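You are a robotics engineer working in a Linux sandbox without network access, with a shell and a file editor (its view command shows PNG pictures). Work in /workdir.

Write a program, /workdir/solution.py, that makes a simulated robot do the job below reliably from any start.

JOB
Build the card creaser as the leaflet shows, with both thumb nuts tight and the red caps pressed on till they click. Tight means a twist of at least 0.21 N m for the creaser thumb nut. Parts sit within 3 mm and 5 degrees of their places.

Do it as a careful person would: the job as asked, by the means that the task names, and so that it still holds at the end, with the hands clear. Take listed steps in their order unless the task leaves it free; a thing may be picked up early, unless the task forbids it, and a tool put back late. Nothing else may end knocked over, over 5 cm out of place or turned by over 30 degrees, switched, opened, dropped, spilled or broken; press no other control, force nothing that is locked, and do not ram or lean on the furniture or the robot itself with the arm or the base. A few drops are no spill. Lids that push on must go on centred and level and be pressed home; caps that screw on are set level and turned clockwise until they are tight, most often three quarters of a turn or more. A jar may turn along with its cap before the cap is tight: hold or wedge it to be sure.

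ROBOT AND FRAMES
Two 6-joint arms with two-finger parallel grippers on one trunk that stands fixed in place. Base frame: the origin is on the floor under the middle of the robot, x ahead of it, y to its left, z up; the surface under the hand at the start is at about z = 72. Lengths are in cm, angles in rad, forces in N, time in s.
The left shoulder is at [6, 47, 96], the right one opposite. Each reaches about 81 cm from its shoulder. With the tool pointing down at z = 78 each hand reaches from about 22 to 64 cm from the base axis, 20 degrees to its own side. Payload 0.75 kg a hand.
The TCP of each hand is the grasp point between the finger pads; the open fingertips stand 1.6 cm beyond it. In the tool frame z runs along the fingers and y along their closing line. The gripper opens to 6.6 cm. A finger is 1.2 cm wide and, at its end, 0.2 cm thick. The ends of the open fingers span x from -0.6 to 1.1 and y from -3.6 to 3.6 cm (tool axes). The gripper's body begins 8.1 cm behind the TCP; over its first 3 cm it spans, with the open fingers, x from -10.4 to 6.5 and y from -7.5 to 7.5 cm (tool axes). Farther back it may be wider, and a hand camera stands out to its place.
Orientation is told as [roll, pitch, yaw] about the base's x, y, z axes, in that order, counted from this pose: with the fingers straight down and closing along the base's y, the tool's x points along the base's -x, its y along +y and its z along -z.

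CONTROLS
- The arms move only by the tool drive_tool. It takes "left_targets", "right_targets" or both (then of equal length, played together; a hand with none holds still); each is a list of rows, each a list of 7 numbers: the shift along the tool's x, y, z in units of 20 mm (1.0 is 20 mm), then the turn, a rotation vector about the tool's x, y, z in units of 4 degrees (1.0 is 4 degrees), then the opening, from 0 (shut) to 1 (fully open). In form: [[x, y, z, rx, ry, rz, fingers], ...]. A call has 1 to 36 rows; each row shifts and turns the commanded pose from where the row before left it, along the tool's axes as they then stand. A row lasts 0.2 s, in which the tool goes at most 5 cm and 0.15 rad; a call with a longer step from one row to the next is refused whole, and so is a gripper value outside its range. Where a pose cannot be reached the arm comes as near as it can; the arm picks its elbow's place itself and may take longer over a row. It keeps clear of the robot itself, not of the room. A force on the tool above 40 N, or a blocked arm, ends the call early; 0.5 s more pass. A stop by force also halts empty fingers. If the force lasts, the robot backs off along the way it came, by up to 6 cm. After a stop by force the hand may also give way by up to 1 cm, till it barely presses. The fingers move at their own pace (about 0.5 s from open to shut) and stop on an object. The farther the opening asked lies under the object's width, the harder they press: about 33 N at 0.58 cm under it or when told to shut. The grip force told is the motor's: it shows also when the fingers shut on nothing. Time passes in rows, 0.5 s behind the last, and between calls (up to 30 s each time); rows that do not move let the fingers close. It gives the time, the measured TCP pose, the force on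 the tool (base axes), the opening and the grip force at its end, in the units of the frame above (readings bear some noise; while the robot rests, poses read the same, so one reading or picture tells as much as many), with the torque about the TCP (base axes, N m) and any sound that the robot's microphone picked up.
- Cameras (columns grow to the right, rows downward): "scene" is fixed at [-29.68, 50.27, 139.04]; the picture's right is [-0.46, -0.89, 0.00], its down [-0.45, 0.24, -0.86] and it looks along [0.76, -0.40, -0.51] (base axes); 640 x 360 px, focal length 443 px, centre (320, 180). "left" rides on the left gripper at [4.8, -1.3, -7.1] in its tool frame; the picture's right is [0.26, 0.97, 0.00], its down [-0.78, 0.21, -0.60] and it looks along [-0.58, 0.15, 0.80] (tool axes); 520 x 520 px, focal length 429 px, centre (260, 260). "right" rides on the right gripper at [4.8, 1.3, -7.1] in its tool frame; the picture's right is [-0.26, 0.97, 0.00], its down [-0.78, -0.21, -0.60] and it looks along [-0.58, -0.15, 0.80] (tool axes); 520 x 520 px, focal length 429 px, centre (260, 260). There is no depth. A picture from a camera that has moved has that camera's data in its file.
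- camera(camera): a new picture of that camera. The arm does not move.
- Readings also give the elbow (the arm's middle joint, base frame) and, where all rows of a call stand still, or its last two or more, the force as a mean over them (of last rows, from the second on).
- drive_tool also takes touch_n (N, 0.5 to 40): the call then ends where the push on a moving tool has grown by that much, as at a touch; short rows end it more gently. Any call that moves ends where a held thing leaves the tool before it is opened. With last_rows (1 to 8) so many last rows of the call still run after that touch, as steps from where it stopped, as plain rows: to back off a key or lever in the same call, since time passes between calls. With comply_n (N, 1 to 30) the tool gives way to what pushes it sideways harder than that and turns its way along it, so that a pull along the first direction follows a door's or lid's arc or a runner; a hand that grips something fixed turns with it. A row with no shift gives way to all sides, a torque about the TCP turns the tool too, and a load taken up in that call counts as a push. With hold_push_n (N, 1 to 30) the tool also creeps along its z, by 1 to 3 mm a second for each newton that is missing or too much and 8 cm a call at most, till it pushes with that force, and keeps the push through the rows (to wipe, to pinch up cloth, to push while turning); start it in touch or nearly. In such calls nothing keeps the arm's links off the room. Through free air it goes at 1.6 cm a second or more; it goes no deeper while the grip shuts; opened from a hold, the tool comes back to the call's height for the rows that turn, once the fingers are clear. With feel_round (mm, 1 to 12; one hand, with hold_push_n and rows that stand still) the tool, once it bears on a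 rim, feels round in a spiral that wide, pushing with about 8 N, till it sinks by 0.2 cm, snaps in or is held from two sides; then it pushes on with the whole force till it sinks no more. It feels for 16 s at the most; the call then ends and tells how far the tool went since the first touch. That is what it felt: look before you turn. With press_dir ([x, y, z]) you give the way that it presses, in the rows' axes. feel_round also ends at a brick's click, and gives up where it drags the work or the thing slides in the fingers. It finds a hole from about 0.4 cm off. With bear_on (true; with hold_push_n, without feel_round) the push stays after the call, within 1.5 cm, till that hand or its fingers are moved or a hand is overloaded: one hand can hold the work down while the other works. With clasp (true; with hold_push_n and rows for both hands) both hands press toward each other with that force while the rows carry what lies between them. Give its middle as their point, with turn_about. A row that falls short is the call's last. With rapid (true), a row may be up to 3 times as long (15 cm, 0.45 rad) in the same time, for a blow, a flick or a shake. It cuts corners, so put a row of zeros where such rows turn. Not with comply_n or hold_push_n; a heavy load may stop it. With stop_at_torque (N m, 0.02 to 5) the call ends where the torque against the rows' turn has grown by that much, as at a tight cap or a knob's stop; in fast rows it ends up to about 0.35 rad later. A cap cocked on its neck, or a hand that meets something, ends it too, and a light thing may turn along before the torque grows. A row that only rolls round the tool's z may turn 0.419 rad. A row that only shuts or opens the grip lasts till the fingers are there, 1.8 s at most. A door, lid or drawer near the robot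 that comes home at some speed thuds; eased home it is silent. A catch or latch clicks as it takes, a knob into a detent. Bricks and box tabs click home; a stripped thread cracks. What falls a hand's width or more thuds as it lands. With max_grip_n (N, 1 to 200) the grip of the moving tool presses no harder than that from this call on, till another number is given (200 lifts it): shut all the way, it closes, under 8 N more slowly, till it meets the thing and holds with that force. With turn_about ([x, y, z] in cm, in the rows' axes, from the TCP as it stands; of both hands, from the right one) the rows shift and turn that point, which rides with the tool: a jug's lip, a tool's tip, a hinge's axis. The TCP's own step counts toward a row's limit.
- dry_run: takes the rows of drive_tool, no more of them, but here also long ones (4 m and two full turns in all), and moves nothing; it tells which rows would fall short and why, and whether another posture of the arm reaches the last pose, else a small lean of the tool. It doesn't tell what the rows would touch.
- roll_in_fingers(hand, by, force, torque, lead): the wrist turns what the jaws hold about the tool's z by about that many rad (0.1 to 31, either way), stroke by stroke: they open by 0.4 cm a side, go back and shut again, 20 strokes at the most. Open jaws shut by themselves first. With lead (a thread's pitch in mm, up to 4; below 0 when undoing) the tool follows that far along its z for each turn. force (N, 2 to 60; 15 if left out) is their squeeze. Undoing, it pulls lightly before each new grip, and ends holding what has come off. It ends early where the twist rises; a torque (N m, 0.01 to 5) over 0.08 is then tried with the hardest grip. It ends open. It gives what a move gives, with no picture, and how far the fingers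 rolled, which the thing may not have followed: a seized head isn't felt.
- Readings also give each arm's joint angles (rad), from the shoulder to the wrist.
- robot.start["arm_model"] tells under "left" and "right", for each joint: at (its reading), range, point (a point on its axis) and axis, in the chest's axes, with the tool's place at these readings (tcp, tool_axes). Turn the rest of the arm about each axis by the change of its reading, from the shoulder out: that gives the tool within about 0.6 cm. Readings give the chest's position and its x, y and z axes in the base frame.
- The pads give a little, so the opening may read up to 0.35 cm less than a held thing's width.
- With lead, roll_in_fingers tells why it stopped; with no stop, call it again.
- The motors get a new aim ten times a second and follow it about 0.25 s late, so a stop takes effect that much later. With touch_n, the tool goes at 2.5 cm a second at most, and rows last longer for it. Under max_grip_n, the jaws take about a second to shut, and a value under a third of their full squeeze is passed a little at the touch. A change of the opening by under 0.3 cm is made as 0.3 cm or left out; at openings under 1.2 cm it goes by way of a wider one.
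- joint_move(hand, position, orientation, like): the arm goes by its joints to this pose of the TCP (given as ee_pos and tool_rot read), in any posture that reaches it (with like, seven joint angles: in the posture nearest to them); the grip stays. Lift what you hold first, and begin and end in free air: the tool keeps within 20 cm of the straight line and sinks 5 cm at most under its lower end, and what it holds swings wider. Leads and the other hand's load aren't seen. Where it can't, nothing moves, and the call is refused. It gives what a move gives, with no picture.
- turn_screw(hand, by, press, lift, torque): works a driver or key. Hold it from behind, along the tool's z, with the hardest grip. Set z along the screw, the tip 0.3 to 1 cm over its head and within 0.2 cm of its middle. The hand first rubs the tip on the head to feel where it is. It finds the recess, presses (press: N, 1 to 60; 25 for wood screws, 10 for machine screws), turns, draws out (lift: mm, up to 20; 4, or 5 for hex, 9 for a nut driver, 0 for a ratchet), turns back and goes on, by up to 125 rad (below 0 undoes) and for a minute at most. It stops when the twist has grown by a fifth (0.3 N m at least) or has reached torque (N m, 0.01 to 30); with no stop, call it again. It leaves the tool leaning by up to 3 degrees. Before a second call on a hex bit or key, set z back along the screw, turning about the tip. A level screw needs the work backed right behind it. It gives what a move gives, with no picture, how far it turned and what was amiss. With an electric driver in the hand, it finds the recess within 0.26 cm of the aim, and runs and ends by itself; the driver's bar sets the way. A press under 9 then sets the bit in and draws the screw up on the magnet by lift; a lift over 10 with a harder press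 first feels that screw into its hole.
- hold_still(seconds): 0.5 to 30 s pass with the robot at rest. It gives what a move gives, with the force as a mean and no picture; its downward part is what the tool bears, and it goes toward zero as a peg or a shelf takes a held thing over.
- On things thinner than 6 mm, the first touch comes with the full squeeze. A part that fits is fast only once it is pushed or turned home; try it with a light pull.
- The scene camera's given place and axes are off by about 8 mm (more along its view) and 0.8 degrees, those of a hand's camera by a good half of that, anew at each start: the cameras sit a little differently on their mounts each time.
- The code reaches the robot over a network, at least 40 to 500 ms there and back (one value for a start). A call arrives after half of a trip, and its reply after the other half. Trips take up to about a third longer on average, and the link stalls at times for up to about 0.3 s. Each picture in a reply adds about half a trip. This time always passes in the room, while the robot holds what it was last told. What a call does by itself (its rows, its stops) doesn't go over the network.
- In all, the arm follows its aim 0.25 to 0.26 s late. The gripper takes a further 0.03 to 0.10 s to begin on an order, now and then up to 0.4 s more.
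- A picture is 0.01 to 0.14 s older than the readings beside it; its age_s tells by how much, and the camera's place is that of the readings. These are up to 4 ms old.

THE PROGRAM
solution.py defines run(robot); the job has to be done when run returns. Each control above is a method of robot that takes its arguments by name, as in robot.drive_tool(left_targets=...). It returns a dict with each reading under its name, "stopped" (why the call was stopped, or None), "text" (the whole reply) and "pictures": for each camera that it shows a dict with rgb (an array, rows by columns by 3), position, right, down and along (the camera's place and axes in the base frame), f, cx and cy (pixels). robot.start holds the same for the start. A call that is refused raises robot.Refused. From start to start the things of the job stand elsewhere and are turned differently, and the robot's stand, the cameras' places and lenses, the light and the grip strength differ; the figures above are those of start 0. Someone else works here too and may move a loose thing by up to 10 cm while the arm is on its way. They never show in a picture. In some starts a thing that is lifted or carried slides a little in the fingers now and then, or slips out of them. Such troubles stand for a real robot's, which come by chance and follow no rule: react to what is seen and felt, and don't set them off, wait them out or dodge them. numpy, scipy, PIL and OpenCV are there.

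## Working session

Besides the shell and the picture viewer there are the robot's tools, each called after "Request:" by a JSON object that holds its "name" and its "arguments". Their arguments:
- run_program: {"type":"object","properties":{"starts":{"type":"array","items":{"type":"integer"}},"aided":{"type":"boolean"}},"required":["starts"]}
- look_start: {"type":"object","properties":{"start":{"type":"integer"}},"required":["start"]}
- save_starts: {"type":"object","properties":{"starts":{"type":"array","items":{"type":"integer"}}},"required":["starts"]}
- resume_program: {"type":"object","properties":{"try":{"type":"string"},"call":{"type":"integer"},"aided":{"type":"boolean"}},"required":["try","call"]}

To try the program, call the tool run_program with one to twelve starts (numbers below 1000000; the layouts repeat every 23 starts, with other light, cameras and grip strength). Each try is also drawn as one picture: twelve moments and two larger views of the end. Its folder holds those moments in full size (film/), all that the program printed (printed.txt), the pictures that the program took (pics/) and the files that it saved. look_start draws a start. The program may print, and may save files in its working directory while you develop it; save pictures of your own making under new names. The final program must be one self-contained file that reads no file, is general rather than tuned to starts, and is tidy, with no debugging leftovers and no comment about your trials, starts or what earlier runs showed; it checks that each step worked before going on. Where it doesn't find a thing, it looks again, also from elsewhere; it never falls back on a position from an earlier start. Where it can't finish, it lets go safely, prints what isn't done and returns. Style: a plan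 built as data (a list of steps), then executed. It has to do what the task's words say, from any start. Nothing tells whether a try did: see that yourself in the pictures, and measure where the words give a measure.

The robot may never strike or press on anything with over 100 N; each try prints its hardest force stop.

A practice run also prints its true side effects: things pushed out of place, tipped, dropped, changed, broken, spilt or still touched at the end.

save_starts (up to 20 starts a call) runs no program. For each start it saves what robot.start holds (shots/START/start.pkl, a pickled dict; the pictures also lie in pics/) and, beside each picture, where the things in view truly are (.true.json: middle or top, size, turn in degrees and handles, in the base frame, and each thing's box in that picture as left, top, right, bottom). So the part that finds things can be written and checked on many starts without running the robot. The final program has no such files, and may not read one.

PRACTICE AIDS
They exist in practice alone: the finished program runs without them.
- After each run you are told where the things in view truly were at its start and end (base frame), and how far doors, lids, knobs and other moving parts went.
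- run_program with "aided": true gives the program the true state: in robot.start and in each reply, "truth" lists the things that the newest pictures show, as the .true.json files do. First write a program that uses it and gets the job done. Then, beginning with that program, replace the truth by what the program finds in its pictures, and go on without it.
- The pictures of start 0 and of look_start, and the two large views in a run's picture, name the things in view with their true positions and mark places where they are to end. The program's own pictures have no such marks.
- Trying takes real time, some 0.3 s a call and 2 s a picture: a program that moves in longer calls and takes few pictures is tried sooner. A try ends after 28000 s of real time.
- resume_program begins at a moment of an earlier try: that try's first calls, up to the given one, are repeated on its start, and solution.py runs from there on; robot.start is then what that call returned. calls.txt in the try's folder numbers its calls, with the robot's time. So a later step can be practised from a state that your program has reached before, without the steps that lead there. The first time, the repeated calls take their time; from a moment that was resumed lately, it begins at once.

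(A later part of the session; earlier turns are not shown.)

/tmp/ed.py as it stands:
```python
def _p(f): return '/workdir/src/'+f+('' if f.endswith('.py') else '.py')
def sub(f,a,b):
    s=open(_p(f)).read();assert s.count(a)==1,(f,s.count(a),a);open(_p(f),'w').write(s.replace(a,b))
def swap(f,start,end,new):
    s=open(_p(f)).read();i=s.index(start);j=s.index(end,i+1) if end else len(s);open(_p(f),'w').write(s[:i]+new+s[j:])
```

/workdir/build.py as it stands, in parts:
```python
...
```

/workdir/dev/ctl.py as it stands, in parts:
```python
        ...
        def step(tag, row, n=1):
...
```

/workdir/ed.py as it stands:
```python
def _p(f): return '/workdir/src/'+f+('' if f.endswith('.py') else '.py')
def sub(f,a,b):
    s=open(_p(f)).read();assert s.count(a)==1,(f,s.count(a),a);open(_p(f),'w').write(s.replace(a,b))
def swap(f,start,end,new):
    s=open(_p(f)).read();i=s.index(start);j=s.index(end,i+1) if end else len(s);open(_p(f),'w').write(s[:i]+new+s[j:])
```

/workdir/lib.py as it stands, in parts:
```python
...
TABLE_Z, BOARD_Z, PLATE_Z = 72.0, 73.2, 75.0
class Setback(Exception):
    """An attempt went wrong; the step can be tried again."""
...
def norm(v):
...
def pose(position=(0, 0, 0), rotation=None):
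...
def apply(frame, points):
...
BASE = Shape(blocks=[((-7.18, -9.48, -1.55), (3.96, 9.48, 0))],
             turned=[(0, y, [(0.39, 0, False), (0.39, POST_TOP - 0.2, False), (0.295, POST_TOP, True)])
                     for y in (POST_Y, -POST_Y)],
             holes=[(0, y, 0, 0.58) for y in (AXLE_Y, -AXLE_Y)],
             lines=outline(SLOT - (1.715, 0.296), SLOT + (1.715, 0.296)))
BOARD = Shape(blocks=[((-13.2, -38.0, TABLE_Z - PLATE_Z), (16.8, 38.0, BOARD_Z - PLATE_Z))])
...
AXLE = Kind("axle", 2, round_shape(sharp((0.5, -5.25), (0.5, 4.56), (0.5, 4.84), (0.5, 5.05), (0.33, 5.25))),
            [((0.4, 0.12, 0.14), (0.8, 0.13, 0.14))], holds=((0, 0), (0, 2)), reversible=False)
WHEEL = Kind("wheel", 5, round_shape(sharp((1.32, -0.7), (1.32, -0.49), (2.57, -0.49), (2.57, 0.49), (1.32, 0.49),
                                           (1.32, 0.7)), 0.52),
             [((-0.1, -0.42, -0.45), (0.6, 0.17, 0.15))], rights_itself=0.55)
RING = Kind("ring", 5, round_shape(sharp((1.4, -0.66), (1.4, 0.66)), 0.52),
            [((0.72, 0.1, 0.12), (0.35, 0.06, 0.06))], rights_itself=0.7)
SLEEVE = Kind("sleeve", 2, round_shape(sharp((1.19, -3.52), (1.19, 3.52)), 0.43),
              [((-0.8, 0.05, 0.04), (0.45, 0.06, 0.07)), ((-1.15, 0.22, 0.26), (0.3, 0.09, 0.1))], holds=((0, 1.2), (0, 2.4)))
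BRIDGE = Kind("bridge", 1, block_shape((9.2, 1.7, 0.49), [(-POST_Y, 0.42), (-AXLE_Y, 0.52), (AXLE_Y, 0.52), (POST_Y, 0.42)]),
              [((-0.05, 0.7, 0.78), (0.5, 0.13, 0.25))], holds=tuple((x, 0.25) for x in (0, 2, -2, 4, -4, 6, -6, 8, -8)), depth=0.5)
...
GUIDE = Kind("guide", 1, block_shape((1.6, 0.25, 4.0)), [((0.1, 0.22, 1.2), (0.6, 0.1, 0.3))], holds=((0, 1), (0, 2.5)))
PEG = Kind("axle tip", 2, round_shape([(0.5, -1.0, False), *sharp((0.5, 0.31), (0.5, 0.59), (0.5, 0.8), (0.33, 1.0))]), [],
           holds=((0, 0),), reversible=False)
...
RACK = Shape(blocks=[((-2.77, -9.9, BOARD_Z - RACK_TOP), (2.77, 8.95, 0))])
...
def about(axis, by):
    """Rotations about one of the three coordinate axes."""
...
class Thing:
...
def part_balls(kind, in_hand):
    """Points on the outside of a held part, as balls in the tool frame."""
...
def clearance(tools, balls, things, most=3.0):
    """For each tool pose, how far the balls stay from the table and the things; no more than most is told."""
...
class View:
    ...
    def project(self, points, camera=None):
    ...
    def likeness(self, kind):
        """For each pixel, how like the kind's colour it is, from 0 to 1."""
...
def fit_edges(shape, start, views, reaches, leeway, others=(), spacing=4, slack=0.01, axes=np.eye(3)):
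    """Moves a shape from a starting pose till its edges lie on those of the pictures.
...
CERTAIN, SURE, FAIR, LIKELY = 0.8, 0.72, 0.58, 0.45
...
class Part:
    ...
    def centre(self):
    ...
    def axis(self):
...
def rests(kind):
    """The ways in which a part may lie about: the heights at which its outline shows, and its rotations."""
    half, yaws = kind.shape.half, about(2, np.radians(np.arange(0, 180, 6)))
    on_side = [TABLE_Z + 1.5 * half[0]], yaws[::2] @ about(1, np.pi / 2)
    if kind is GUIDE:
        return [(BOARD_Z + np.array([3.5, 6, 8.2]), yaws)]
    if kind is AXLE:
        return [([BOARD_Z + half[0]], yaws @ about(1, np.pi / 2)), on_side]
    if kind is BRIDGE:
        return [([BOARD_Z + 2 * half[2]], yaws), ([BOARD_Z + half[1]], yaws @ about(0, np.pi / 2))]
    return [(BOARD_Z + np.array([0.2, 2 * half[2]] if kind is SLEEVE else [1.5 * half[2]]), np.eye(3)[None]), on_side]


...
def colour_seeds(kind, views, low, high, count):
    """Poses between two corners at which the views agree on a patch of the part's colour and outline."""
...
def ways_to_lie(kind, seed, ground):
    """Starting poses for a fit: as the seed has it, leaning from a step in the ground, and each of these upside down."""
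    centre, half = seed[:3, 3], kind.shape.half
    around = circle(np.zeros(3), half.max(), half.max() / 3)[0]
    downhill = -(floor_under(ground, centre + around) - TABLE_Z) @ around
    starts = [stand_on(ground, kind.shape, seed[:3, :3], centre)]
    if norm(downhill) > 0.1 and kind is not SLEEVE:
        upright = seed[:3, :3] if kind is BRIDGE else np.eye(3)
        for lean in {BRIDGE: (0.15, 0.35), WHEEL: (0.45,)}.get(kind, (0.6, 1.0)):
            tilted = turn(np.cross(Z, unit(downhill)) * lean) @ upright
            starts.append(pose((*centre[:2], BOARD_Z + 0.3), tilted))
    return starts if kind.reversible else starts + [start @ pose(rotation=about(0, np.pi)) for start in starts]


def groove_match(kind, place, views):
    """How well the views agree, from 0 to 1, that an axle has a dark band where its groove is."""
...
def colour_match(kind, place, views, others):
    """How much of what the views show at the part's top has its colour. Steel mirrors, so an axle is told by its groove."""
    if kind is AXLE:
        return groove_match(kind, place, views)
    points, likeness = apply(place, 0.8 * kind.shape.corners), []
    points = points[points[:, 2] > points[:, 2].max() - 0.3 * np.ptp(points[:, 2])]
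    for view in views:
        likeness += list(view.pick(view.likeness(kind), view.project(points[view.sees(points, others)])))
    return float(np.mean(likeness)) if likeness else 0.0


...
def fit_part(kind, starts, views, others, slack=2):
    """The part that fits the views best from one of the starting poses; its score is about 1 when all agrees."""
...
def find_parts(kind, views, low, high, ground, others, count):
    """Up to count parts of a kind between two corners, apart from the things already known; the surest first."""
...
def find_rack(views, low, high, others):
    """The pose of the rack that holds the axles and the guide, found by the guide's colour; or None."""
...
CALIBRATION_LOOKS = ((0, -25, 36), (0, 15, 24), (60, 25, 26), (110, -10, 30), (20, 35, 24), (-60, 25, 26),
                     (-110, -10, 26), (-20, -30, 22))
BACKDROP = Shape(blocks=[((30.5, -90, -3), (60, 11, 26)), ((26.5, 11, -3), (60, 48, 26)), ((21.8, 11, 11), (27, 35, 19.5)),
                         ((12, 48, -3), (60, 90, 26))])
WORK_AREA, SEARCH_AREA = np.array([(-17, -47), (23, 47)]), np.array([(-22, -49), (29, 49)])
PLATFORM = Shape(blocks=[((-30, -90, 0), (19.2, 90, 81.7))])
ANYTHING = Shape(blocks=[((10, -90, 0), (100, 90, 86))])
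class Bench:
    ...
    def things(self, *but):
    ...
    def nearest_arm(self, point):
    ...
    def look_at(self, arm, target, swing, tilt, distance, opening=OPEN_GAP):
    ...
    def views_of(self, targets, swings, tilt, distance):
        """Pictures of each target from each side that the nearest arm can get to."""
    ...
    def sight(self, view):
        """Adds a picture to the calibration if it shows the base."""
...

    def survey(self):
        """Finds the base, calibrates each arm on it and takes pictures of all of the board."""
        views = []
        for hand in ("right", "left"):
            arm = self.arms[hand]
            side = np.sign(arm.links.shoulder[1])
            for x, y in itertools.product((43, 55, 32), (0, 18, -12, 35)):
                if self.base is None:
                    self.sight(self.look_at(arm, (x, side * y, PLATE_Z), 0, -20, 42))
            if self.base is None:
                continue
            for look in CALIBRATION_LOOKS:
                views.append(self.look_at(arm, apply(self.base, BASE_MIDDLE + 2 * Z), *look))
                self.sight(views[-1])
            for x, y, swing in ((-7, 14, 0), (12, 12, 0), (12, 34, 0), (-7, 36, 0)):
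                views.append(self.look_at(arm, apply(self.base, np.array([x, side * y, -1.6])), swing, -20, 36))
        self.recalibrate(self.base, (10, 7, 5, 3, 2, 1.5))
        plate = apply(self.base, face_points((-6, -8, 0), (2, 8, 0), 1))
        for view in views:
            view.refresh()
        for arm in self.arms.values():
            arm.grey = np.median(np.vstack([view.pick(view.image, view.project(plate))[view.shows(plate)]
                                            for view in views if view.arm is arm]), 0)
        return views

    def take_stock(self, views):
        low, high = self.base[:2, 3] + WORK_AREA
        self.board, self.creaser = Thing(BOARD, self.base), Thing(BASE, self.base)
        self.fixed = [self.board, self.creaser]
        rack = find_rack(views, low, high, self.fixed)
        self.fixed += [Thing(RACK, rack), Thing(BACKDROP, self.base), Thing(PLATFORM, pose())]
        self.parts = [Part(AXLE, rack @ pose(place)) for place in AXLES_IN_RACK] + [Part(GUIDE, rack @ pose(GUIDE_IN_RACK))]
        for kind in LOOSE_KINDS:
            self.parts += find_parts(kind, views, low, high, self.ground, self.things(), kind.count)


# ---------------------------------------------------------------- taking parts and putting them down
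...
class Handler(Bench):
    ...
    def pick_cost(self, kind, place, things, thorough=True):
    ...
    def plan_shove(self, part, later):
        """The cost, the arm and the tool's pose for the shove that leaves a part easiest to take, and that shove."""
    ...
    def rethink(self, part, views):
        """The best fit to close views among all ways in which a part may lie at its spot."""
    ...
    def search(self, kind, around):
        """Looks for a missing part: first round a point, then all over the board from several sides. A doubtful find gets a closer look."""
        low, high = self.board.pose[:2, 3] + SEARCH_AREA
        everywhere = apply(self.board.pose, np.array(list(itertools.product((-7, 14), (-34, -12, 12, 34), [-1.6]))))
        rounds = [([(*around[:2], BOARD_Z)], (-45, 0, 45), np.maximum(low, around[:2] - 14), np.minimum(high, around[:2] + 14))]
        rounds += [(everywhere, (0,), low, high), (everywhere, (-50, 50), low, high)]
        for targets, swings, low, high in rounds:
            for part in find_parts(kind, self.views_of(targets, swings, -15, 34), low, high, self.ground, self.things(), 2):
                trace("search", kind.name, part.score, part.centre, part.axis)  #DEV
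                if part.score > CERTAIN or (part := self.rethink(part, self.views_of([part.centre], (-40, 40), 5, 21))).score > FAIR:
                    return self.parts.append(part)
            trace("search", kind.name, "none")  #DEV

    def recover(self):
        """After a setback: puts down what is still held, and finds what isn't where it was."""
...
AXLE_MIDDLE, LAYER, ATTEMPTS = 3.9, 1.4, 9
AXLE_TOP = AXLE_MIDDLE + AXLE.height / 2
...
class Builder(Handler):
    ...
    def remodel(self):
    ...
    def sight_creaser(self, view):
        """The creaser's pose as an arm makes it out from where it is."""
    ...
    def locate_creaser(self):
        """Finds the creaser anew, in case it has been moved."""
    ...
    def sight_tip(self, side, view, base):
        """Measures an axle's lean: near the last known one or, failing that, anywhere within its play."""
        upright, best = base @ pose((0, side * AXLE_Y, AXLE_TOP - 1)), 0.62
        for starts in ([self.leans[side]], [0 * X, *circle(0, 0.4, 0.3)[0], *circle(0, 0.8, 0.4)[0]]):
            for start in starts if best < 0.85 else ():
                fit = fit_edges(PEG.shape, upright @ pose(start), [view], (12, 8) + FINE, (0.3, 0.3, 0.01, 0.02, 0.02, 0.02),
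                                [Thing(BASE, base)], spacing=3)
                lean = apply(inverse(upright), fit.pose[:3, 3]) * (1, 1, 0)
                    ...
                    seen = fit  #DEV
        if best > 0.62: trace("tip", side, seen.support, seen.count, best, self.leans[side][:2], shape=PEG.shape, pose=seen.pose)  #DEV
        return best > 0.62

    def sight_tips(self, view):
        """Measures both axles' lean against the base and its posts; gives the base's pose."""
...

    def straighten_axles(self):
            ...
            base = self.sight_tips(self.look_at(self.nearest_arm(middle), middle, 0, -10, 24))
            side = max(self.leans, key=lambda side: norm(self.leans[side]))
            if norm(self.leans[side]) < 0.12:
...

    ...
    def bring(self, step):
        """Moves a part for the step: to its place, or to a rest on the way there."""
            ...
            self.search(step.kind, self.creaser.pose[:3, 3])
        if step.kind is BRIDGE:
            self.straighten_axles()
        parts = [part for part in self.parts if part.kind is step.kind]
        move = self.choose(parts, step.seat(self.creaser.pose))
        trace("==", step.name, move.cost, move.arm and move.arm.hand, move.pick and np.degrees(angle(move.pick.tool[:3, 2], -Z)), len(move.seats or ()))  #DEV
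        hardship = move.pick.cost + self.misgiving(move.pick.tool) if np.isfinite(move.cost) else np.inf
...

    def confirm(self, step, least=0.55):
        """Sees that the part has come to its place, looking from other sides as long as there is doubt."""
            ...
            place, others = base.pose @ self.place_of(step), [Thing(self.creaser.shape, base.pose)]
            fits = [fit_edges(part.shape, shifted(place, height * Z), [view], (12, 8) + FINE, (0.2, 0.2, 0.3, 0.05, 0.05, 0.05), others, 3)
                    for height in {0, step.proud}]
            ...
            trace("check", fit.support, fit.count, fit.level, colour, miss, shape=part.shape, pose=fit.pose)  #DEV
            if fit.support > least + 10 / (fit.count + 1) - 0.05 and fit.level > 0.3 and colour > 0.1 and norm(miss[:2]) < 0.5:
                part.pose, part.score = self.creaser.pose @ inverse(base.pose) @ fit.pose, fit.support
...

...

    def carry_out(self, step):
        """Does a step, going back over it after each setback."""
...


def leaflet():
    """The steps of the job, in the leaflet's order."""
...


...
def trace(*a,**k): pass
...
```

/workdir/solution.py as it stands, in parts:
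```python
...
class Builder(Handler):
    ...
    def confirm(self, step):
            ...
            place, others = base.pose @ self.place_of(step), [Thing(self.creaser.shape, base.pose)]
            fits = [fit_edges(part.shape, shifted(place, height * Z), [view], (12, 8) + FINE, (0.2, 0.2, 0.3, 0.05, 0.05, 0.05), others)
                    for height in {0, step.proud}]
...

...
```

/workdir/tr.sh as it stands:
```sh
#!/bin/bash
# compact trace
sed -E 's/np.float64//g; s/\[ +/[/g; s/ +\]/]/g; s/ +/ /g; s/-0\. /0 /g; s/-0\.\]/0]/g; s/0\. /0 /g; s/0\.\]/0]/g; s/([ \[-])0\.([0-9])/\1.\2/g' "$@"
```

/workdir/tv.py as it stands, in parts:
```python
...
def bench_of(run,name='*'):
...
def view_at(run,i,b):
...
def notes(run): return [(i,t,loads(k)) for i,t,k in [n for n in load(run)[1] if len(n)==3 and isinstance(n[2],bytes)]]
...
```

```bash
cd /workdir && export OMP_NUM_THREADS=1 && cat > /tmp/e73.py <<'EOF'
from ed import *
sub('p_build','def confirm(self, step, least=0.55)','def confirm(self, step, least=0.5)')
sub('p_build','(0.2, 0.2, 0.3, 0.05, 0.05, 0.05), others, 3)','(0.2, 0.2, 0.3, 0.05, 0.05, 0.05), others)')
sub('p_build','if fit.support > least + 10 / (fit.count + 1) - 0.05 and','if fit.support * fit.count / (fit.count + 14) > least and')
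sub('p_build','''        if step.kind is BRIDGE:
            self.straighten_axles()
''','''        if step.kind is BRIDGE:
            self.straighten_axles()
        elif step.kind in (WHEEL, RING) and self.tried:
            self.sight_tips()
''')
swap('p_build','    def sight_tips(','''            side = max(self.leans''','''    def sight_tips(self):
        """Measures both axles' lean against the base and its posts; gives the base's pose."""
        middle = apply(self.creaser.pose, (AXLE_TOP - 2) * Z)
        view = self.look_at(self.nearest_arm(middle), middle, 0, -10, 24)
        base = self.sight_creaser(view).pose
        for side in self.leans:
            self.sight_tip(side, view, base)
        self.remodel()
        return base

    def straighten_axles(self):
        """Pinches each leaning axle by its tip and stands it upright, so that the bridge's holes will find it."""
        errors = {1: 0 * X, -1: 0 * X}
        for _ in range(6):
            base = self.sight_tips()
''')
sub('p_build','''        if best > 0.62: trace("tip", side, seen.support, seen.count, best, self.leans[side][:2], shape=PEG.shape, pose=seen.pose)  #DEV
        return best > 0.62
''','''        if best > 0.62: trace("tip", side, seen.support, seen.count, best, self.leans[side][:2], shape=PEG.shape, pose=seen.pose)  #DEV
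''')
swap('p_build','    def carry_out(','def leaflet','''    def lacks(self, kind):
        return sum(thing.kind is kind for thing in self.parts + self.fitted) < kind.count

    def carry_out(self, step):
        """Does a step, going back over it after each setback.

        A part that was let go at its place, and was then seen neither there nor elsewhere, is looked for there once more.
        """
        trouble, released, self.tried, self.placed = None, None, [], None
        for _ in range(ATTEMPTS):
            try:
                least = 0.5
                if trouble:
                    self.locate_creaser()
                if self.placed is None:
                    self.recover()
                    if released and self.lacks(step.kind):
                        self.placed, released, least = released, None, 0.38
                        self.parts.append(self.placed)
                    else:
                        self.bring(step)
                        released = self.placed
                if self.placed is not None:
                    self.confirm(step, least)
                    if step.fasten:
                        getattr(self, step.fasten)(step)
                        self.confirm(replace(step, proud=0), least)
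                    self.parts.remove(self.placed)
                    self.fitted.append(step)
                    return self.remodel()
                trouble = None
            except Setback as setback:
                trouble = setback
                trace("setback", setback)  #DEV
        raise trouble or Setback(f"the {step.kind.name} took too many moves")


''')
EOF
cd /tmp && python3 e73.py && cd /workdir && python3 build.py && cat > t65.py <<'EOF'
"""axle checks' groove; search tests"""
from t52 import *
if sys.argv[1]=='g':
  for run in sorted(os.path.basename(r) for r in glob.glob('runs/041_*')):
    b=bench_of(run,'stock')
    print(run[-2:],[(i,round(colour_match(AXLE,k['pose'],[view_at(run,i,b)],[]),2)) for i,t,k in notes(run) if t=='check' and k['shape'].half[2]>5])
else:
    run,ck,kind,calls=sys.argv[1],sys.argv[2],globals()[sys.argv[3]],[int(c) for c in sys.argv[4].split(',')]
    b=bench_of(run,ck);V=[view_at(run,i,b) for i in calls]
    b.parts=[p for p in b.parts if p.kind is not kind]
    low,high=b.board.pose[:2,3]+SEARCH_AREA
    if len(sys.argv)>5:
        c=np.array(eval(sys.argv[5]));low,high=np.maximum(low,c-14),np.minimum(high,c+14)
    import time;t0=time.time()
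    for p in find_parts(kind,V,low,high,b.ground,b.things(),2): print(round(p.score,2),p.centre.round(1),p.axis.round(2))
    print(time.time()-t0,{(x['name'],tuple(np.round(x['centre'],1).tolist()),x.get('tilt')) for v in V for x in v.truth or [] if kind.name in x['name']})
EOF
python3 t65.py g; grep -n camera runs/041_start59/calls.txt | tail -4 | cut -c1-80;  ./tr.sh runs/041_start68/trace.txt | grep -E "search|setback|== bridge" | sed -n 8,22p | cut -c1-120; ls runs/041_start68 | grep ck_1[2-4]; ls runs/041_start65 | grep ck_1; grep -n "def bench_of" -A12 tv.py
```

```text
58 [(120, np.float32(0.94)), (145, np.float32(0.99))]
59 [(122, np.float32(0.2)), (125, np.float32(0.16)), (128, np.float32(0.15)), (132, np.float32(0.19))]
60 [(108, np.float32(1.0)), (141, np.float32(0.97))]
61 [(115, np.float32(0.99)), (146, np.float32(1.0))]
62 [(114, np.float32(1.0)), (141, np.float32(1.0))]
63 [(115, np.float32(1.0)), (148, np.float32(1.0))]
64 [(115, np.float32(1.0)), (147, np.float32(0.99))]
65 [(111, np.float32(0.99)), (138, np.float32(0.99))]
66 [(138, np.float32(1.0)), (170, np.float32(0.97))]
67 [(120, np.float32(1.0)), (154, np.float32(1.0))]
68 [(107, np.float32(1.0)), (134, np.float32(1.0))]
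69 [(157, np.float32(0.97)), (192, np.float32(0.98))]
135:135 282.9 s camera
138:138 288.0 s camera
141:141 292.8 s camera
144:144 297.6 s camera
1032 2688s setback the ring didn't go on
1148 3040s setback the ring didn't go on
1490 3940s == bridge 1.73 left 20.23 1
1509 3979s setback the bridge isn't in the fingers
1521 4000s search bridge []
1549 4063s search bridge []
1601 4202s search bridge []
1610 4224s search bridge [((0.52), array([51.14, 3.03, 73.5]))]
1613 4232s == bridge inf None None 0
1633 4289s search bridge [((0.69), array([50.76, 1.05, 73.41]))]
1637 4305s == bridge inf None None 0
1637 4305s setback no bridge was found that the arms can bring to its place
1643 4318s == bridge inf None None 0
1643 4318s setback no bridge was found that the arms can bring to its place
1649 4331s == bridge inf None None 0
ck_12_1368.pkl
ck_13_1424.pkl
ck_14_1475.pkl
ck_10_562.pkl
ck_1_111.pkl
9:def bench_of(run,name='*'):
10-    return loads(open(sorted(glob.glob(rundir(run)+f'/ck_{name}_*.pkl'))[0],'rb').read())
11-def first_call(run):
12-    return int(open(rundir(run)+'/calls.txt').read().split('\n')[-2].split()[0])-len(load(run)[0])+1
13-def view_at(run,i,b):
14-    L,_=load(run)
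15-    while L[i][0]!='camera': i-=1
16-    h=L[i][1]['camera'];j=i
17-    while h+'_finger_gap' not in L[j][2]: j-=1
18-    b.arms[h].gap=L[j][2][h+'_finger_gap']
19-    v=View(with_rgb(run,i,L[i][2])['pictures'][h],b.arms[h]);v.truth=L[i][2].get('truth');return v
20-def notes(run): return [(i,t,loads(k)) for i,t,k in [n for n in load(run)[1] if len(n)==3 and isinstance(n[2],bytes)]]
21-if __name__=='__main__':
```

```bash
cd /workdir && export OMP_NUM_THREADS=1 && python3 t65.py 041_start59 stock AXLE 138,141,144 "(50,-13)"; python3 t65.py 041_start68 14 BRIDGE 1515,1518,1521 "(50,-3)"; python3 t65.py 041_start65 10 RING 579,582,585 "(58,-4)"; python3 t65.py 041_start68 14 BRIDGE 1525,1528,1531,1534,1538,1542,1545,1549
```

```text
0.95 [ 62.  -10.2  72.4] [-0. -1. -0.]
0.74 [ 61.3 -26.3  73.2] [-0.13 -0.98  0.14]
4.1888673305511475 {('steel axle', (52.9, -10.6, 73.7), 90), ('steel axle', (56.0, -31.5, 79.0), 0)}
0.78 [50.2  3.1 74.9] [0.97 0.14 0.2 ]
0.863593339920044 {('bridge plate', (49.9, 2.6, 74.9), 90)}
0.97 [65.  -4.  72.7] [-0.01 -0.01  1.  ]
3.4106061458587646 {('spacer ring', (40.5, -10.2, 75.7), 0), ('spacer ring', (40.3, -6.0, 79.9), 0), ('spacer ring', (65.2, -4.2, 72.7), 0), ('spacer ring', (40.4, -5.9, 77.1), 0)}
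0.97 [49.9  3.  75. ] [0.99 0.15 0.  ]
3.783172607421875 {('bridge plate', (49.9, 2.6, 74.9), 90)}
```

```bash
cd /workdir && export OMP_NUM_THREADS=1 && cat > t66.py <<'EOF'
from t52 import *
run='041_start59';b=bench_of(run,'stock');V=[view_at(run,i,b) for i in (138,141,144)]
rows=[]
for v in V:
    p=v.project(np.array([52.9,-10.6,73.7])).astype(int);x,y=np.clip(p-110,0,300)
    a=v.image[y:y+220,x:x+220];l=np.repeat(v.likeness(AXLE)[y:y+220,x:x+220,None].astype(np.float32)*255,3,2)
    rows.append(cv2.resize(np.vstack([a,l]),None,fx=2,fy=2))
cv2.imwrite('v/a.png',np.hstack(rows)[...,::-1])
low,high=np.array([36,-27]),np.array([64,1])
for s in colour_seeds(AXLE,V,low,high,12): print(s[:3,3].round(1),s[:3,2].round(2))
EOF
python3 t66.py
```

```text
[ 52.8 -11.   73.7] [-0.5   0.87  0.  ]
[62.  -0.2 73.7] [0. 1. 0.]
[ 62.  -25.8  73.7] [0. 1. 0.]
[62.  -9.  73.7] [0. 1. 0.]
[40.4 -0.2 73.7] [0.5  0.87 0.  ]
[ 44.4 -22.2  73.7] [1. 0. 0.]
[42.8 -0.2 73.7] [-0.31  0.95  0.  ]
[ 42.8 -22.2  73.7] [1. 0. 0.]
[ 48.8 -18.2  73.7] [0. 1. 0.]
[ 38.4 -18.2  73.7] [0. 1. 0.]
[44.8 -3.8 73.7] [1. 0. 0.]
[42.8 -3.4 73.7] [1. 0. 0.]
[ 53.2 -10.6  72.8] [-0.5   0.87  0.  ]
[62.8 -0.2 72.8] [0.1  0.99 0.  ]
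[ 62.8 -25.8  72.8] [0.1  0.99 0.  ]
[63.2 -9.8 72.8] [-0.1   0.99  0.  ]
[62.8 -6.2 72.8] [0.1  0.99 0.  ]
[ 42.8 -22.6  72.8] [1. 0. 0.]
[40.4  0.2 72.8] [0.5  0.87 0.  ]
[ 44.8 -22.6  72.8] [1. 0. 0.]
[ 49.2 -18.2  72.8] [0.1  0.99 0.  ]
[ 49.6 -14.2  72.8] [-0.1   0.99  0.  ]
[ 38.4 -18.2  72.8] [-0.1   0.99  0.  ]
[38.4 -8.2 72.8] [-0.1   0.99  0.  ][ WARN:0@0.307] global loadsave.cpp:1063 imwrite_ Unsupported depth image for selected encoder is fallbacked to CV_8U.
```

View /workdir/v/a.png

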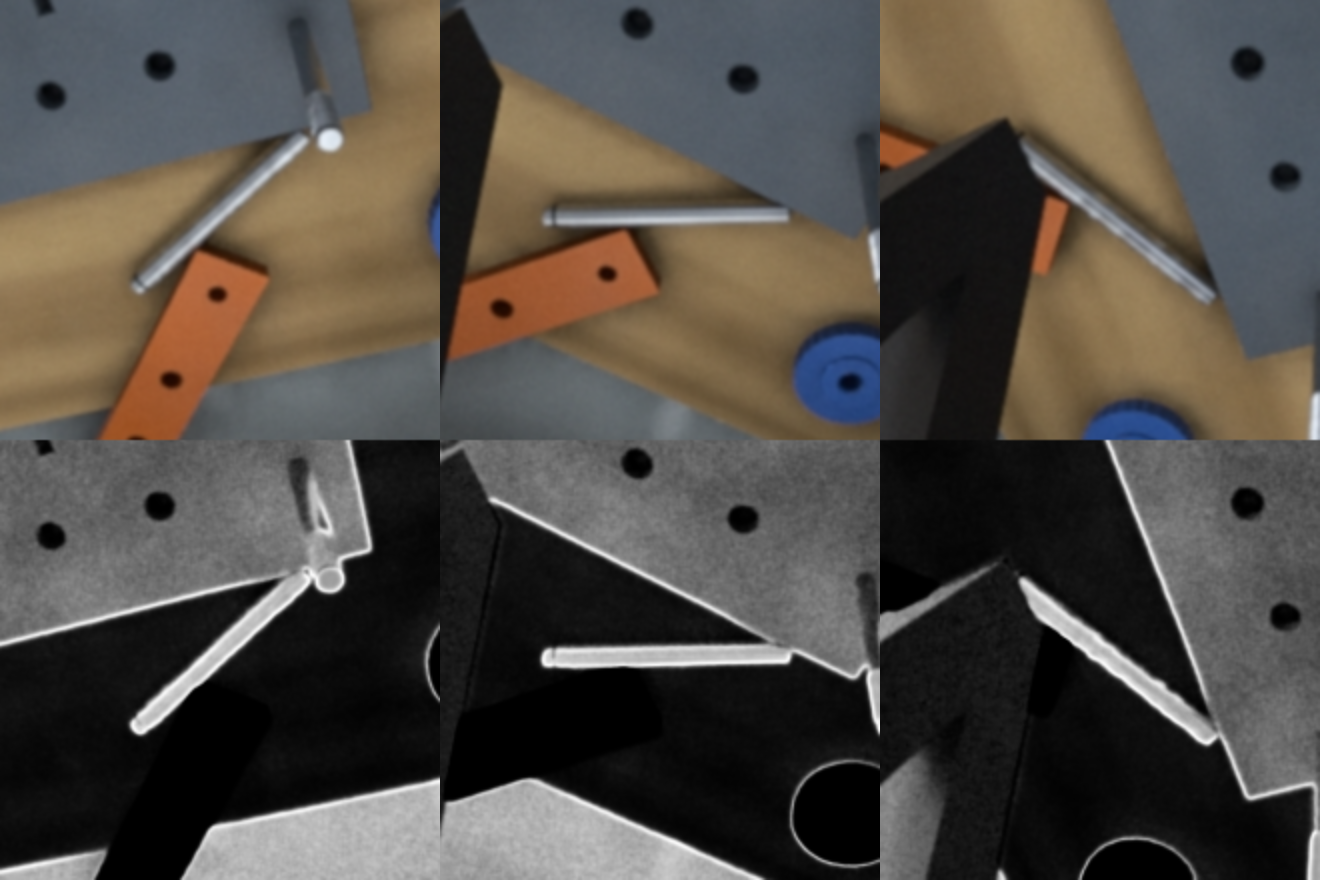

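```bash
cd /workdir && export OMP_NUM_THREADS=1 && cat > t66.py <<'EOF'
from t52 import *
run='041_start59';b=bench_of(run,'stock');V=[view_at(run,i,b) for i in (138,141,144)]
b.parts=[p for p in b.parts if p.kind is not AXLE]
low,high=np.array([36,-27]),np.array([64,1])
for s in colour_seeds(AXLE,V,low,high,12)[:4]:
    for st in ways_to_lie(AXLE,s,b.ground):
      for d in (0,.7,-.7):
        f=fit_edges(AXLE.shape,st@pose(d*Z),V,(12, 9, 6, 4, 3, 2, 1.5, 1),(1, 1, 0.3, 0.3, 0.3, 0.3),b.things(),slack=2)
        print(st[:3,3].round(1),st[:3,2].round(1),d,'->',f.pose[:3,3].round(1),f.pose[:3,2].round(1),round(f.support,2),round(f.hole,2),round(float(groove_match(AXLE,f.pose,V)),2))
EOF
python3 t66.py | head -36
```

```text
[ 52.8 -11.   73.7] [-0.5  0.9  0. ] 0 -> [ 52.4 -10.5  73.7] [-0.5  0.8 -0. ] 0.41 0.6 0.2
[ 52.8 -11.   73.7] [-0.5  0.9  0. ] 0.7 -> [ 52.4 -10.3  73.6] [-0.6  0.8  0. ] 0.41 0.6 0.05
[ 52.8 -11.   73.7] [-0.5  0.9  0. ] -0.7 -> [ 52.5 -10.7  73.5] [-0.5  0.8  0. ] 0.59 0.6 0.21
[ 52.8 -11.   73.5] [ 0.6 -0.   0.8] 0 -> [ 53.  -11.3  73.5] [0.4 0.1 0.9] 0.24 0.6 0.21
[ 52.8 -11.   73.5] [ 0.6 -0.   0.8] 0.7 -> [ 53.4 -11.2  74.1] [ 0.5 -0.1  0.9] 0.18 0.6 0.19
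[ 52.8 -11.   73.5] [ 0.6 -0.   0.8] -0.7 -> [ 52.8 -11.3  72.8] [0.3 0.  1. ] 0.31 0.6 0.59
[ 52.8 -11.   73.5] [ 0.8 -0.   0.5] 0 -> [ 52.3 -11.3  73.5] [0.9 0.1 0.5] 0.21 0.6 0.27
[ 52.8 -11.   73.5] [ 0.8 -0.   0.5] 0.7 -> [ 53.1 -11.   73.9] [ 0.8 -0.1  0.6] 0.16 0.6 0.15
[ 52.8 -11.   73.5] [ 0.8 -0.   0.5] -0.7 -> [ 52.2 -11.4  73.1] [0.9 0.2 0.4] 0.23 0.6 0.11
[ 52.8 -11.   73.7] [ 0.5 -0.9 -0. ] 0 -> [ 52.5 -10.7  73.5] [ 0.5 -0.9 -0. ] 0.65 0.6 0.52
[ 52.8 -11.   73.7] [ 0.5 -0.9 -0. ] 0.7 -> [ 52.5 -10.7  73.5] [ 0.5 -0.9 -0. ] 0.63 0.6 0.81
[ 52.8 -11.   73.7] [ 0.5 -0.9 -0. ] -0.7 -> [ 52.5 -10.6  73.4] [ 0.5 -0.8 -0.1] 0.7 0.6 0.16
[ 52.8 -11.   73.5] [-0.6 -0.  -0.8] 0 -> [ 53.  -11.3  73.4] [-0.4 -0.1 -0.9] 0.3 0.6 0.24
[ 52.8 -11.   73.5] [-0.6 -0.  -0.8] 0.7 -> [ 52.1 -11.5  72.8] [-0.5 -0.1 -0.9] 0.28 0.6 0.23
[ 52.8 -11.   73.5] [-0.6 -0.  -0.8] -0.7 -> [ 53.4 -11.2  74.1] [-0.5 -0.1 -0.9] 0.23 0.6 0.2
[ 52.8 -11.   73.5] [-0.8 -0.  -0.5] 0 -> [ 52.2 -11.1  73.5] [-0.9 -0.1 -0.4] 0.22 0.6 0.21
[ 52.8 -11.   73.5] [-0.8 -0.  -0.5] 0.7 -> [ 52.2 -11.4  73.1] [-0.9 -0.2 -0.5] 0.31 0.6 0.22
[ 52.8 -11.   73.5] [-0.8 -0.  -0.5] -0.7 -> [ 54.4 -11.3  73.9] [-0.8  0.1 -0.6] 0.28 0.6 0.22
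[62.  -0.2 73.6] [0. 1. 0.] 0 -> [61.  -0.7 73.6] [-0.1  1.   0.1] 0.48 0.6 0.23
[62.  -0.2 73.6] [0. 1. 0.] 0.7 -> [60.9  0.6 73.6] [-0.   1.   0.1] 0.47 0.6 0.24
[62.  -0.2 73.6] [0. 1. 0.] -0.7 -> [60.9 -0.8 73.6] [-0.1  1.   0.1] 0.47 0.6 0.23
[62.  -0.2 73.5] [ 0.6 -0.   0.8] 0 -> [63.5 -0.8 73.6] [ 0.6 -0.1  0.8] 0.32 0.6 0.12
[62.  -0.2 73.5] [ 0.6 -0.   0.8] 0.7 -> [63.3 -0.8 74.1] [ 0.6 -0.1  0.8] 0.34 0.6 0.09
[62.  -0.2 73.5] [ 0.6 -0.   0.8] -0.7 -> [62.4 -0.6 73. ] [ 0.7 -0.1  0.7] 0.26 0.6 0.17
[62.  -0.2 73.5] [ 0.8 -0.   0.5] 0 -> [62.9 -0.7 73.6] [ 0.9 -0.1  0.5] 0.35 0.6 0.16
[62.  -0.2 73.5] [ 0.8 -0.   0.5] 0.7 -> [63.5 -0.8 74. ] [ 0.9 -0.1  0.4] 0.36 0.6 0.11
[62.  -0.2 73.5] [ 0.8 -0.   0.5] -0.7 -> [61.2 -0.5 73.2] [ 0.9 -0.1  0.3] 0.31 0.6 0.24
[62.  -0.2 73.6] [ 0. -1. -0.] 0 -> [61.5 -0.4 73.6] [ 0.1 -1.   0.1] 0.19 0.6 0.16
[62.  -0.2 73.6] [ 0. -1. -0.] 0.7 -> [61.5 -1.  73.6] [ 0.2 -1.  -0. ] 0.21 0.6 0.2
[62.  -0.2 73.6] [ 0. -1. -0.] -0.7 -> [61.4  0.7 73.6] [-0.2 -1.   0.1] 0.17 0.6 0.23
[62.  -0.2 73.5] [-0.6 -0.  -0.8] 0 -> [62.8 -0.8 73.5] [-0.7  0.1 -0.7] 0.36 0.6 0.18
[62.  -0.2 73.5] [-0.6 -0.  -0.8] 0.7 -> [62.5 -0.6 73. ] [-0.7  0.1 -0.7] 0.34 0.6 0.21
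[62.  -0.2 73.5] [-0.6 -0.  -0.8] -0.7 -> [63.  -0.8 74.1] [-0.7  0.1 -0.7] 0.36 0.6 0.19
[62.  -0.2 73.5] [-0.8 -0.  -0.5] 0 -> [62.1 -0.6 73.5] [-0.9  0.1 -0.4] 0.37 0.6 0.24
[62.  -0.2 73.5] [-0.8 -0.  -0.5] 0.7 -> [61.3 -0.5 73.1] [-0.9  0.1 -0.4] 0.35 0.6 0.19
[62.  -0.2 73.5] [-0.8 -0.  -0.5] -0.7 -> [63.3 -0.7 74. ] [-0.9  0.1 -0.4] 0.4 0.6 0.21
```

```bash
cd /workdir && export OMP_NUM_THREADS=1 && cat > /tmp/e74.py <<'EOF'
from ed import *
sub('h_find','if norm(downhill) > 0.1 and kind is not SLEEVE:','if norm(downhill) > 0.1 and kind not in (SLEEVE, AXLE):')
sub('h_find','        return groove_match(kind, place, views)\n','        return groove_match(kind, place, views) ** 2\n')
sub('h_find','return [([BOARD_Z + half[0]], yaws @ about(1, np.pi / 2)), on_side]','return [([BOARD_Z + half[0]], yaws @ about(1, np.pi / 2))]')
sub('n_handle','self.ground, self.things(), 2):','self.ground, self.things(), 3):')
sub('n_handle','''                if part.score > CERTAIN or (part := self.rethink(part, self.views_of([part.centre], (-40, 40), 5, 21))).score > FAIR:
                    return self.parts.append(part)
''','''                if part.score < CERTAIN or kind is AXLE:
                    part = self.rethink(part, self.views_of([part.centre], (-40, 40), 5, 21))
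                if part.score > FAIR:
                    return self.parts.append(part)
''')
EOF
cd /tmp && python3 e74.py && cd /workdir && python3 build.py && sed -i 's/b.things(),2): print/b.things(),3): print/' t65.py && python3 t65.py 041_start59 stock AXLE 138,141,144 "(50,-13)"; python3 t63.py 2>&1 | tail -5 | cut -c1-200; cat > t67.py <<'EOF'
from t52 import *
R=[]
for run in sorted(os.path.basename(r) for r in glob.glob('runs/041_*')):
    b=bench_of(run,'stock');o=[]
    for i,t,k in notes(run):
        if t=='examine' and k['shape'].half[2]>5:
            f=fit_part(AXLE,[k['pose']],[view_at(run,i,b)],[x for x in b.fixed],0.01);o.append('%.2f/%.2f'%(f.score,groove_match(AXLE,f.pose,[view_at(run,i,b)])))
    print(run[-2:],*o)
b=bench_of('041_start65','10')
for calls in ([662],[662,666],[695,699]):
    V=[view_at('041_start65',i,b) for i in calls];k=[k for i,t,k in notes('041_start65') if t=='examine' and i==calls[0]][0]
    lib.trace=lambda *a,**k:0
    f=b.rethink(Part(RING,k['pose']),V);print(calls,f.score)
EOF
python3 t67.py
```

```text
0.63 [ 52.5 -10.7  73.5] [ 0.52 -0.85 -0.01]
6.477712869644165 {('steel axle', (56.0, -31.5, 79.0), 0), ('steel axle', (52.9, -10.6, 73.7), 90)}
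51 86 ex 0.83 g1.00 d[-0.3  0.1  0.2] ex 0.80 g1.00 d[ 0.1 -0.   0. ] | 0.80 g0.50 [ 0.06 -0.05 -0.  ] dz 0.1 | 0.85 g0.50 [ 0.02 -0.02  0.01] dz 0.1
51 86 ex 0.83 g1.00 d[-0.3  0.1  0.2] ex 0.80 g1.00 d[ 0.1 -0.   0. ] | 0.80 g0.50 [ 0.06 -0.05 -0.  ] dz 0.1 | 0.85 g0.50 [ 0.02 -0.02  0.01] dz 0.1 | 0.87 g0.50 [ 0.04 -0.06  0.04] dz 0.0
51 154 ex 0.86 g1.00 d[-0.2  0.  -0. ] ex 0.82 g1.00 d[-0.  0.  0.] | 0.80 g0.50 [ 1.12  1.32 -0.06] dz -0.1 | 0.78 g0.50 [-0.06 -0.1   0.04] dz 0.1 | 0.83 g0.50 [0.04 0.03 0.01] dz 0.0
56 85 ex 0.82 g1.00 d[-0.1  0.   0. ] ex 0.83 g1.00 d[-0.  0.  0.] | 0.75 g0.50 [ 0.06  0.   -0.01] dz -0.1 | 0.75 g0.50 [-0. -0. -0.] dz -0.1 | 0.77 g0.50 [-0.01  0.01  0.  ] dz 0.0 | 0.77 g0.50 [-0.
56 123 ex 0.72 g0.99 d[-0.2 -0.1  0. ] ex 0.76 g1.00 d[-0. -0. -0.] | 0.71 g0.50 [ 0.02 -0.01  0.  ] dz -0.0 | 0.72 g0.50 [ 0.01 -0.02 -0.  ] dz 0.0
58 0.75/0.98 0.74/1.00 0.77/0.98 0.75/1.00
59 0.20/0.35 0.07/0.23
60 0.82/0.98 0.76/1.00 0.79/0.96 0.77/1.00
61 0.88/1.00 0.82/1.00 0.83/1.00 0.79/1.00
62 0.87/1.00 0.83/1.00 0.79/1.00 0.82/1.00
63 0.86/1.00 0.82/1.00 0.86/1.00 0.82/1.00
64 0.78/1.00 0.78/1.00 0.79/0.99 0.78/1.00
65 0.84/0.99 0.78/1.00 0.81/1.00 0.79/1.00
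66 0.73/0.99 0.82/1.00 0.71/0.99 0.78/1.00
67 0.80/1.00 0.81/1.00 0.76/1.00 0.79/1.00
68 0.82/1.00 0.83/1.00 0.81/1.00 0.81/1.00
69 0.78/1.00 0.82/1.00 0.74/1.00 0.79/1.00
[662] 0.6758052815069574
[662, 666] 0.357776797906316
[695, 699] 0.34645993249760043
```

```bash
cd /workdir && export OMP_NUM_THREADS=1 && cat > /tmp/e75.py <<'EOF'
from ed import *
swap('m_bench','    def survey(','''            for look in CALIBRATION_LOOKS''','''    def survey(self):
        """Finds the base, calibrates each arm on it and takes pictures of all of the board."""
        arms, views = {side: self.arms[hand] for side, hand in ((-1, "right"), (1, "left"))}, []
        for side, x, y in itertools.product(arms, (43, 55, 32), (0, 18, -12, 35)):
            if self.base is None:
                self.sight(self.look_at(arms[side], (x, side * y, PLATE_Z), 0, -20, 42))
        if self.base is None:
            raise Setback("the creaser's base is nowhere to be seen")
        for side, arm in arms.items():
''')
sub('m_bench','''            for x, y, swing in ((-7, 14, 0), (12, 12, 0), (12, 34, 0), (-7, 36, 0)):
                views.append(self.look_at(arm, apply(self.base, np.array([x, side * y, -1.6])), swing, -20, 36))
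''','''            for x, y in ((-7, 14), (12, 12), (12, 34), (-7, 36)):
                views.append(self.look_at(arm, apply(self.base, np.array([x, side * y, -1.6])), 0, -20, 36))
''')
swap('m_bench','    def take_stock(','''        self.parts = [Part(AXLE''','''    def take_stock(self, views):
        """Finds the rack and the loose parts."""
        low, high = self.base[:2, 3] + WORK_AREA
        self.board, self.creaser = Thing(BOARD, self.base), Thing(BASE, self.base)
        rack = find_rack(views, low, high, self.ground)
        if rack is None:
            rack = find_rack(self.views_of(apply(self.base, BOARD_SPOTS), (-50, 50), -15, 34), low, high, self.ground)
        if rack is None:
            raise Setback("the rack with the axles is nowhere to be seen")
        self.fixed = [self.board, self.creaser, Thing(RACK, rack), Thing(BACKDROP, self.base), Thing(PLATFORM, pose())]
''')
sub('m_bench','PLATFORM = Shape','BOARD_SPOTS = np.array(list(itertools.product((-7, 14), (-34, -12, 12, 34), [BOARD_Z - PLATE_Z])))\nPLATFORM = Shape')
sub('n_handle','everywhere = apply(self.board.pose, np.array(list(itertools.product((-7, 14), (-34, -12, 12, 34), [-1.6]))))','everywhere = apply(self.board.pose, BOARD_SPOTS)')
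sub('p_build','''    except Setback as setback:
        print(f"Stopped because {setback}. Not done:"''','''    except Exception as trouble:
        import traceback; traceback.print_exc()  #DEV
        print(f"Stopped because {trouble}. Not done:"''')
EOF
cd /tmp && python3 e75.py && cd /workdir && python3 build.py && cat t40.py | head -40; cat > t68.py <<'EOF'
from t52 import *
import time
lib.trace=lambda *a,**k:0
for run,ck in (('041_start65','10'),('041_start66','5'),('041_start59','stock'),('041_start62','5')):
  b=bench_of(run,ck);B=b.creaser.pose[:3,3];print(run,B.round(1))
  b.parts=[p for p in b.parts if p.kind in (AXLE,GUIDE)];step=leaflet()[10]
  for kind in (RING,WHEEL):
   for x in (-20,-16,19,22,25):
    row=[]
    for y in (-30,-10,0,10,30):
        p=Part(kind,pose((B[0]+x,B[1]+y,72+kind.height/2)));b.parts.append(p)
        if clearance(p.pose[None],part_balls(kind,pose())+[0,0,.3,0],b.things(p))[0]<0: row.append('   --    ')
        else:
            c=b.pick_cost(kind,p.pose,b.things(p));s=b.plan_shove(p,())[0] if c>6 else 0
            row.append('%4.1f/%4.1f'%(c,s))
        b.parts.remove(p)
    print(kind.name,round(B[0]+x),*row)
EOF
time python3 t68.py
```

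```text
"""offline run through the plan on the 23 layouts"""
from t27 import *
from multiprocessing import Pool
def bench(k):
    base,arms,fixed,parts=world(k)
    b=Builder.__new__(Builder);b.arms=arms;b.board,b.creaser=fixed[:2];b.fixed=fixed+[Thing(BACKDROP,base),Thing(PLATFORM,pose())];b.tried=[];b.parts=parts;b.base=base
    return b
def sim(k):
    b=bench(k);out=[];t=time.time()
    for step in leaflet():
        for tr in range(4):
            parts=[p for p in b.parts if p.kind is step.kind]
            m=b.choose(parts,step.seat(b.creaser.pose))
            if not np.isfinite(m.cost):
                out.append(f'{step.kind.name}:INF{[(p.centre-b.base[:3,3])[:2].round().tolist() for p in parts]}');part=parts[0];break
            part=m.part;g=inverse(m.pick.frame)@m.pick.tool if step.kind is not BRIDGE else backed(grips(BRIDGE)[0][m.pick.grip],-.6)
            o=[(seat_options(m.arm.links,step.kind,s,g[None],b.things(part))[0][0]+s.work_left,s) for s in m.seats];c,s=min(o,key=lambda o:o[0])
            if m.cost>2.5 or not s.entry or not np.isfinite(c): out.append(f'{step.kind.name}{(part.centre-b.base[:3,3])[:2].round().astype(int).tolist()}:{m.pick.cost:.1f}+{c:.1f}'+('' if s.entry else '>rest'+('L' if s.pose[2,2]<.5 else '')))
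            if s.entry: break
            part.pose=s.pose
        b.parts.remove(part)
        if step.kind is NUT:
            c,t_=min([widest_stroke(a.links,apply(b.base,step.place[:3,3]-.45*Z),4.0,b.things()) for a in b.arms.values()],key=lambda s:s[0])
            if c>0.6: out.append(f"stroke:{c:.1f}/{0 if t_ is None else 5*len(t_)}")
        b.creaser.shape=b.creaser.shape.joined(part.shape,step.place)
    return f'{k} {time.time()-t:.0f}s '+' '.join(out)
if __name__=='__main__':
    with Pool(2) as p:
        for r in p.imap(sim,[int(a) for a in sys.argv[1:]] or range(23)): print(r,flush=True)
041_start65 [40.1 -8.  75. ]
ring 20    --        --        --        --        --    
ring 24  0.5/ 0.0  0.1/ 0.0  0.1/ 0.0  0.1/ 0.0  0.3/ 0.0
ring 59  0.3/ 0.0  0.3/ 0.0  1.2/ 0.0  inf/10.3  1.2/ 0.0
ring 62  0.2/ 0.0  0.6/ 0.0  1.6/ 0.0  inf/ inf  inf/ inf
ring 65  0.7/ 0.0  1.3/ 0.0  inf/ inf  inf/ inf    --    
wheel 20    --        --        --        --        --    
wheel 24  0.5/ 0.0  0.1/ 0.0  0.1/ 0.0  0.1/ 0.0    --    
wheel 59    --        --        --        --      1.2/ 0.0
wheel 62  0.2/ 0.0  0.6/ 0.0  1.6/ 0.0  inf/ inf  inf/ inf
wheel 65  0.7/ 0.0  1.2/ 0.0  inf/ inf    --        --    
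041_start66 [45.9 -3.1 75. ]
ring 26  0.4/ 0.0  0.1/ 0.0  0.1/ 0.0  0.1/ 0.0  0.3/ 0.0
ring 30  0.3/ 0.0  0.0/ 0.0  0.0/ 0.0  0.0/ 0.0  0.1/ 0.0
ring 65  1.2/ 0.0  2.3/ 0.0  inf/ inf  inf/ inf  1.0/ 0.0
ring 68  1.2/ 0.0  inf/ inf  inf/ inf  inf/ inf  3.4/ 0.0
ring 71  1.5/ 0.0  inf/ inf  inf/ inf  inf/ inf  inf/ inf
wheel 26  0.3/ 0.0  0.1/ 0.0  0.1/ 0.0  0.1/ 0.0  0.2/ 0.0
wheel 30    --      0.0/ 0.0  0.0/ 0.0  0.0/ 0.0  0.1/ 0.0
wheel 65    --        --        --        --        --    
wheel 68  1.2/ 0.0  inf/ inf  inf/ inf  inf/ inf  inf/ inf
wheel 71  1.5/ 0.0  inf/ inf  inf/ inf    --        --    
041_start59 [ 45. -13.  75.]
ring 25  0.5/ 0.0  0.3/ 0.0  0.1/ 0.0  0.1/ 0.0  0.1/ 0.0
ring 29  0.4/ 0.0  0.0/ 0.0  0.0/ 0.0  0.0/ 0.0  0.0/ 0.0
ring 64  0.3/ 0.0  0.5/ 0.0  1.6/ 0.0  inf/ inf  1.6/ 0.0
ring 67  0.5/ 0.0  0.9/ 0.0  1.9/ 0.0  inf/ inf  inf/ inf
ring 70  1.5/ 0.0  1.6/ 0.0  inf/ inf  inf/ inf  inf/ inf
wheel 25  0.5/ 0.0  0.2/ 0.0  0.1/ 0.0  0.1/ 0.0  0.1/ 0.0
wheel 29  0.3/ 0.0  0.0/ 0.0  0.0/ 0.0  0.0/ 0.0  0.0/ 0.0
wheel 64    --        --        --        --        --    
wheel 67  0.5/ 0.0  0.7/ 0.0  1.9/ 0.0  inf/ inf  inf/ inf
wheel 70  1.4/ 0.0  1.6/ 0.0  inf/ inf    --        --    
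041_start62 [35.7 12.1 75. ]
ring 16    --        --        --        --        --    
ring 20    --        --        --        --        --    
ring 55  0.3/ 0.0  1.6/ 0.0  0.3/ 0.0  0.9/ 0.0  2.2/ 0.0
ring 58  0.2/ 0.0  1.6/ 0.0  0.5/ 0.0  1.5/ 0.0  inf/ inf
ring 61  1.2/ 0.0  inf/ inf  1.3/ 0.0  4.1/ 0.0  inf/ inf
wheel 16    --        --        --        --        --    
wheel 20    --        --        --        --        --    
wheel 55    --        --        --        --        --    
wheel 58  0.2/ 0.0  1.7/ 0.0  0.5/ 0.0  1.3/ 0.0  inf/ inf
wheel 61  1.0/ 0.0  inf/ inf  1.2/ 0.0    --        --    
real	0m24.836s
user	0m24.270s
sys	0m0.556s
```

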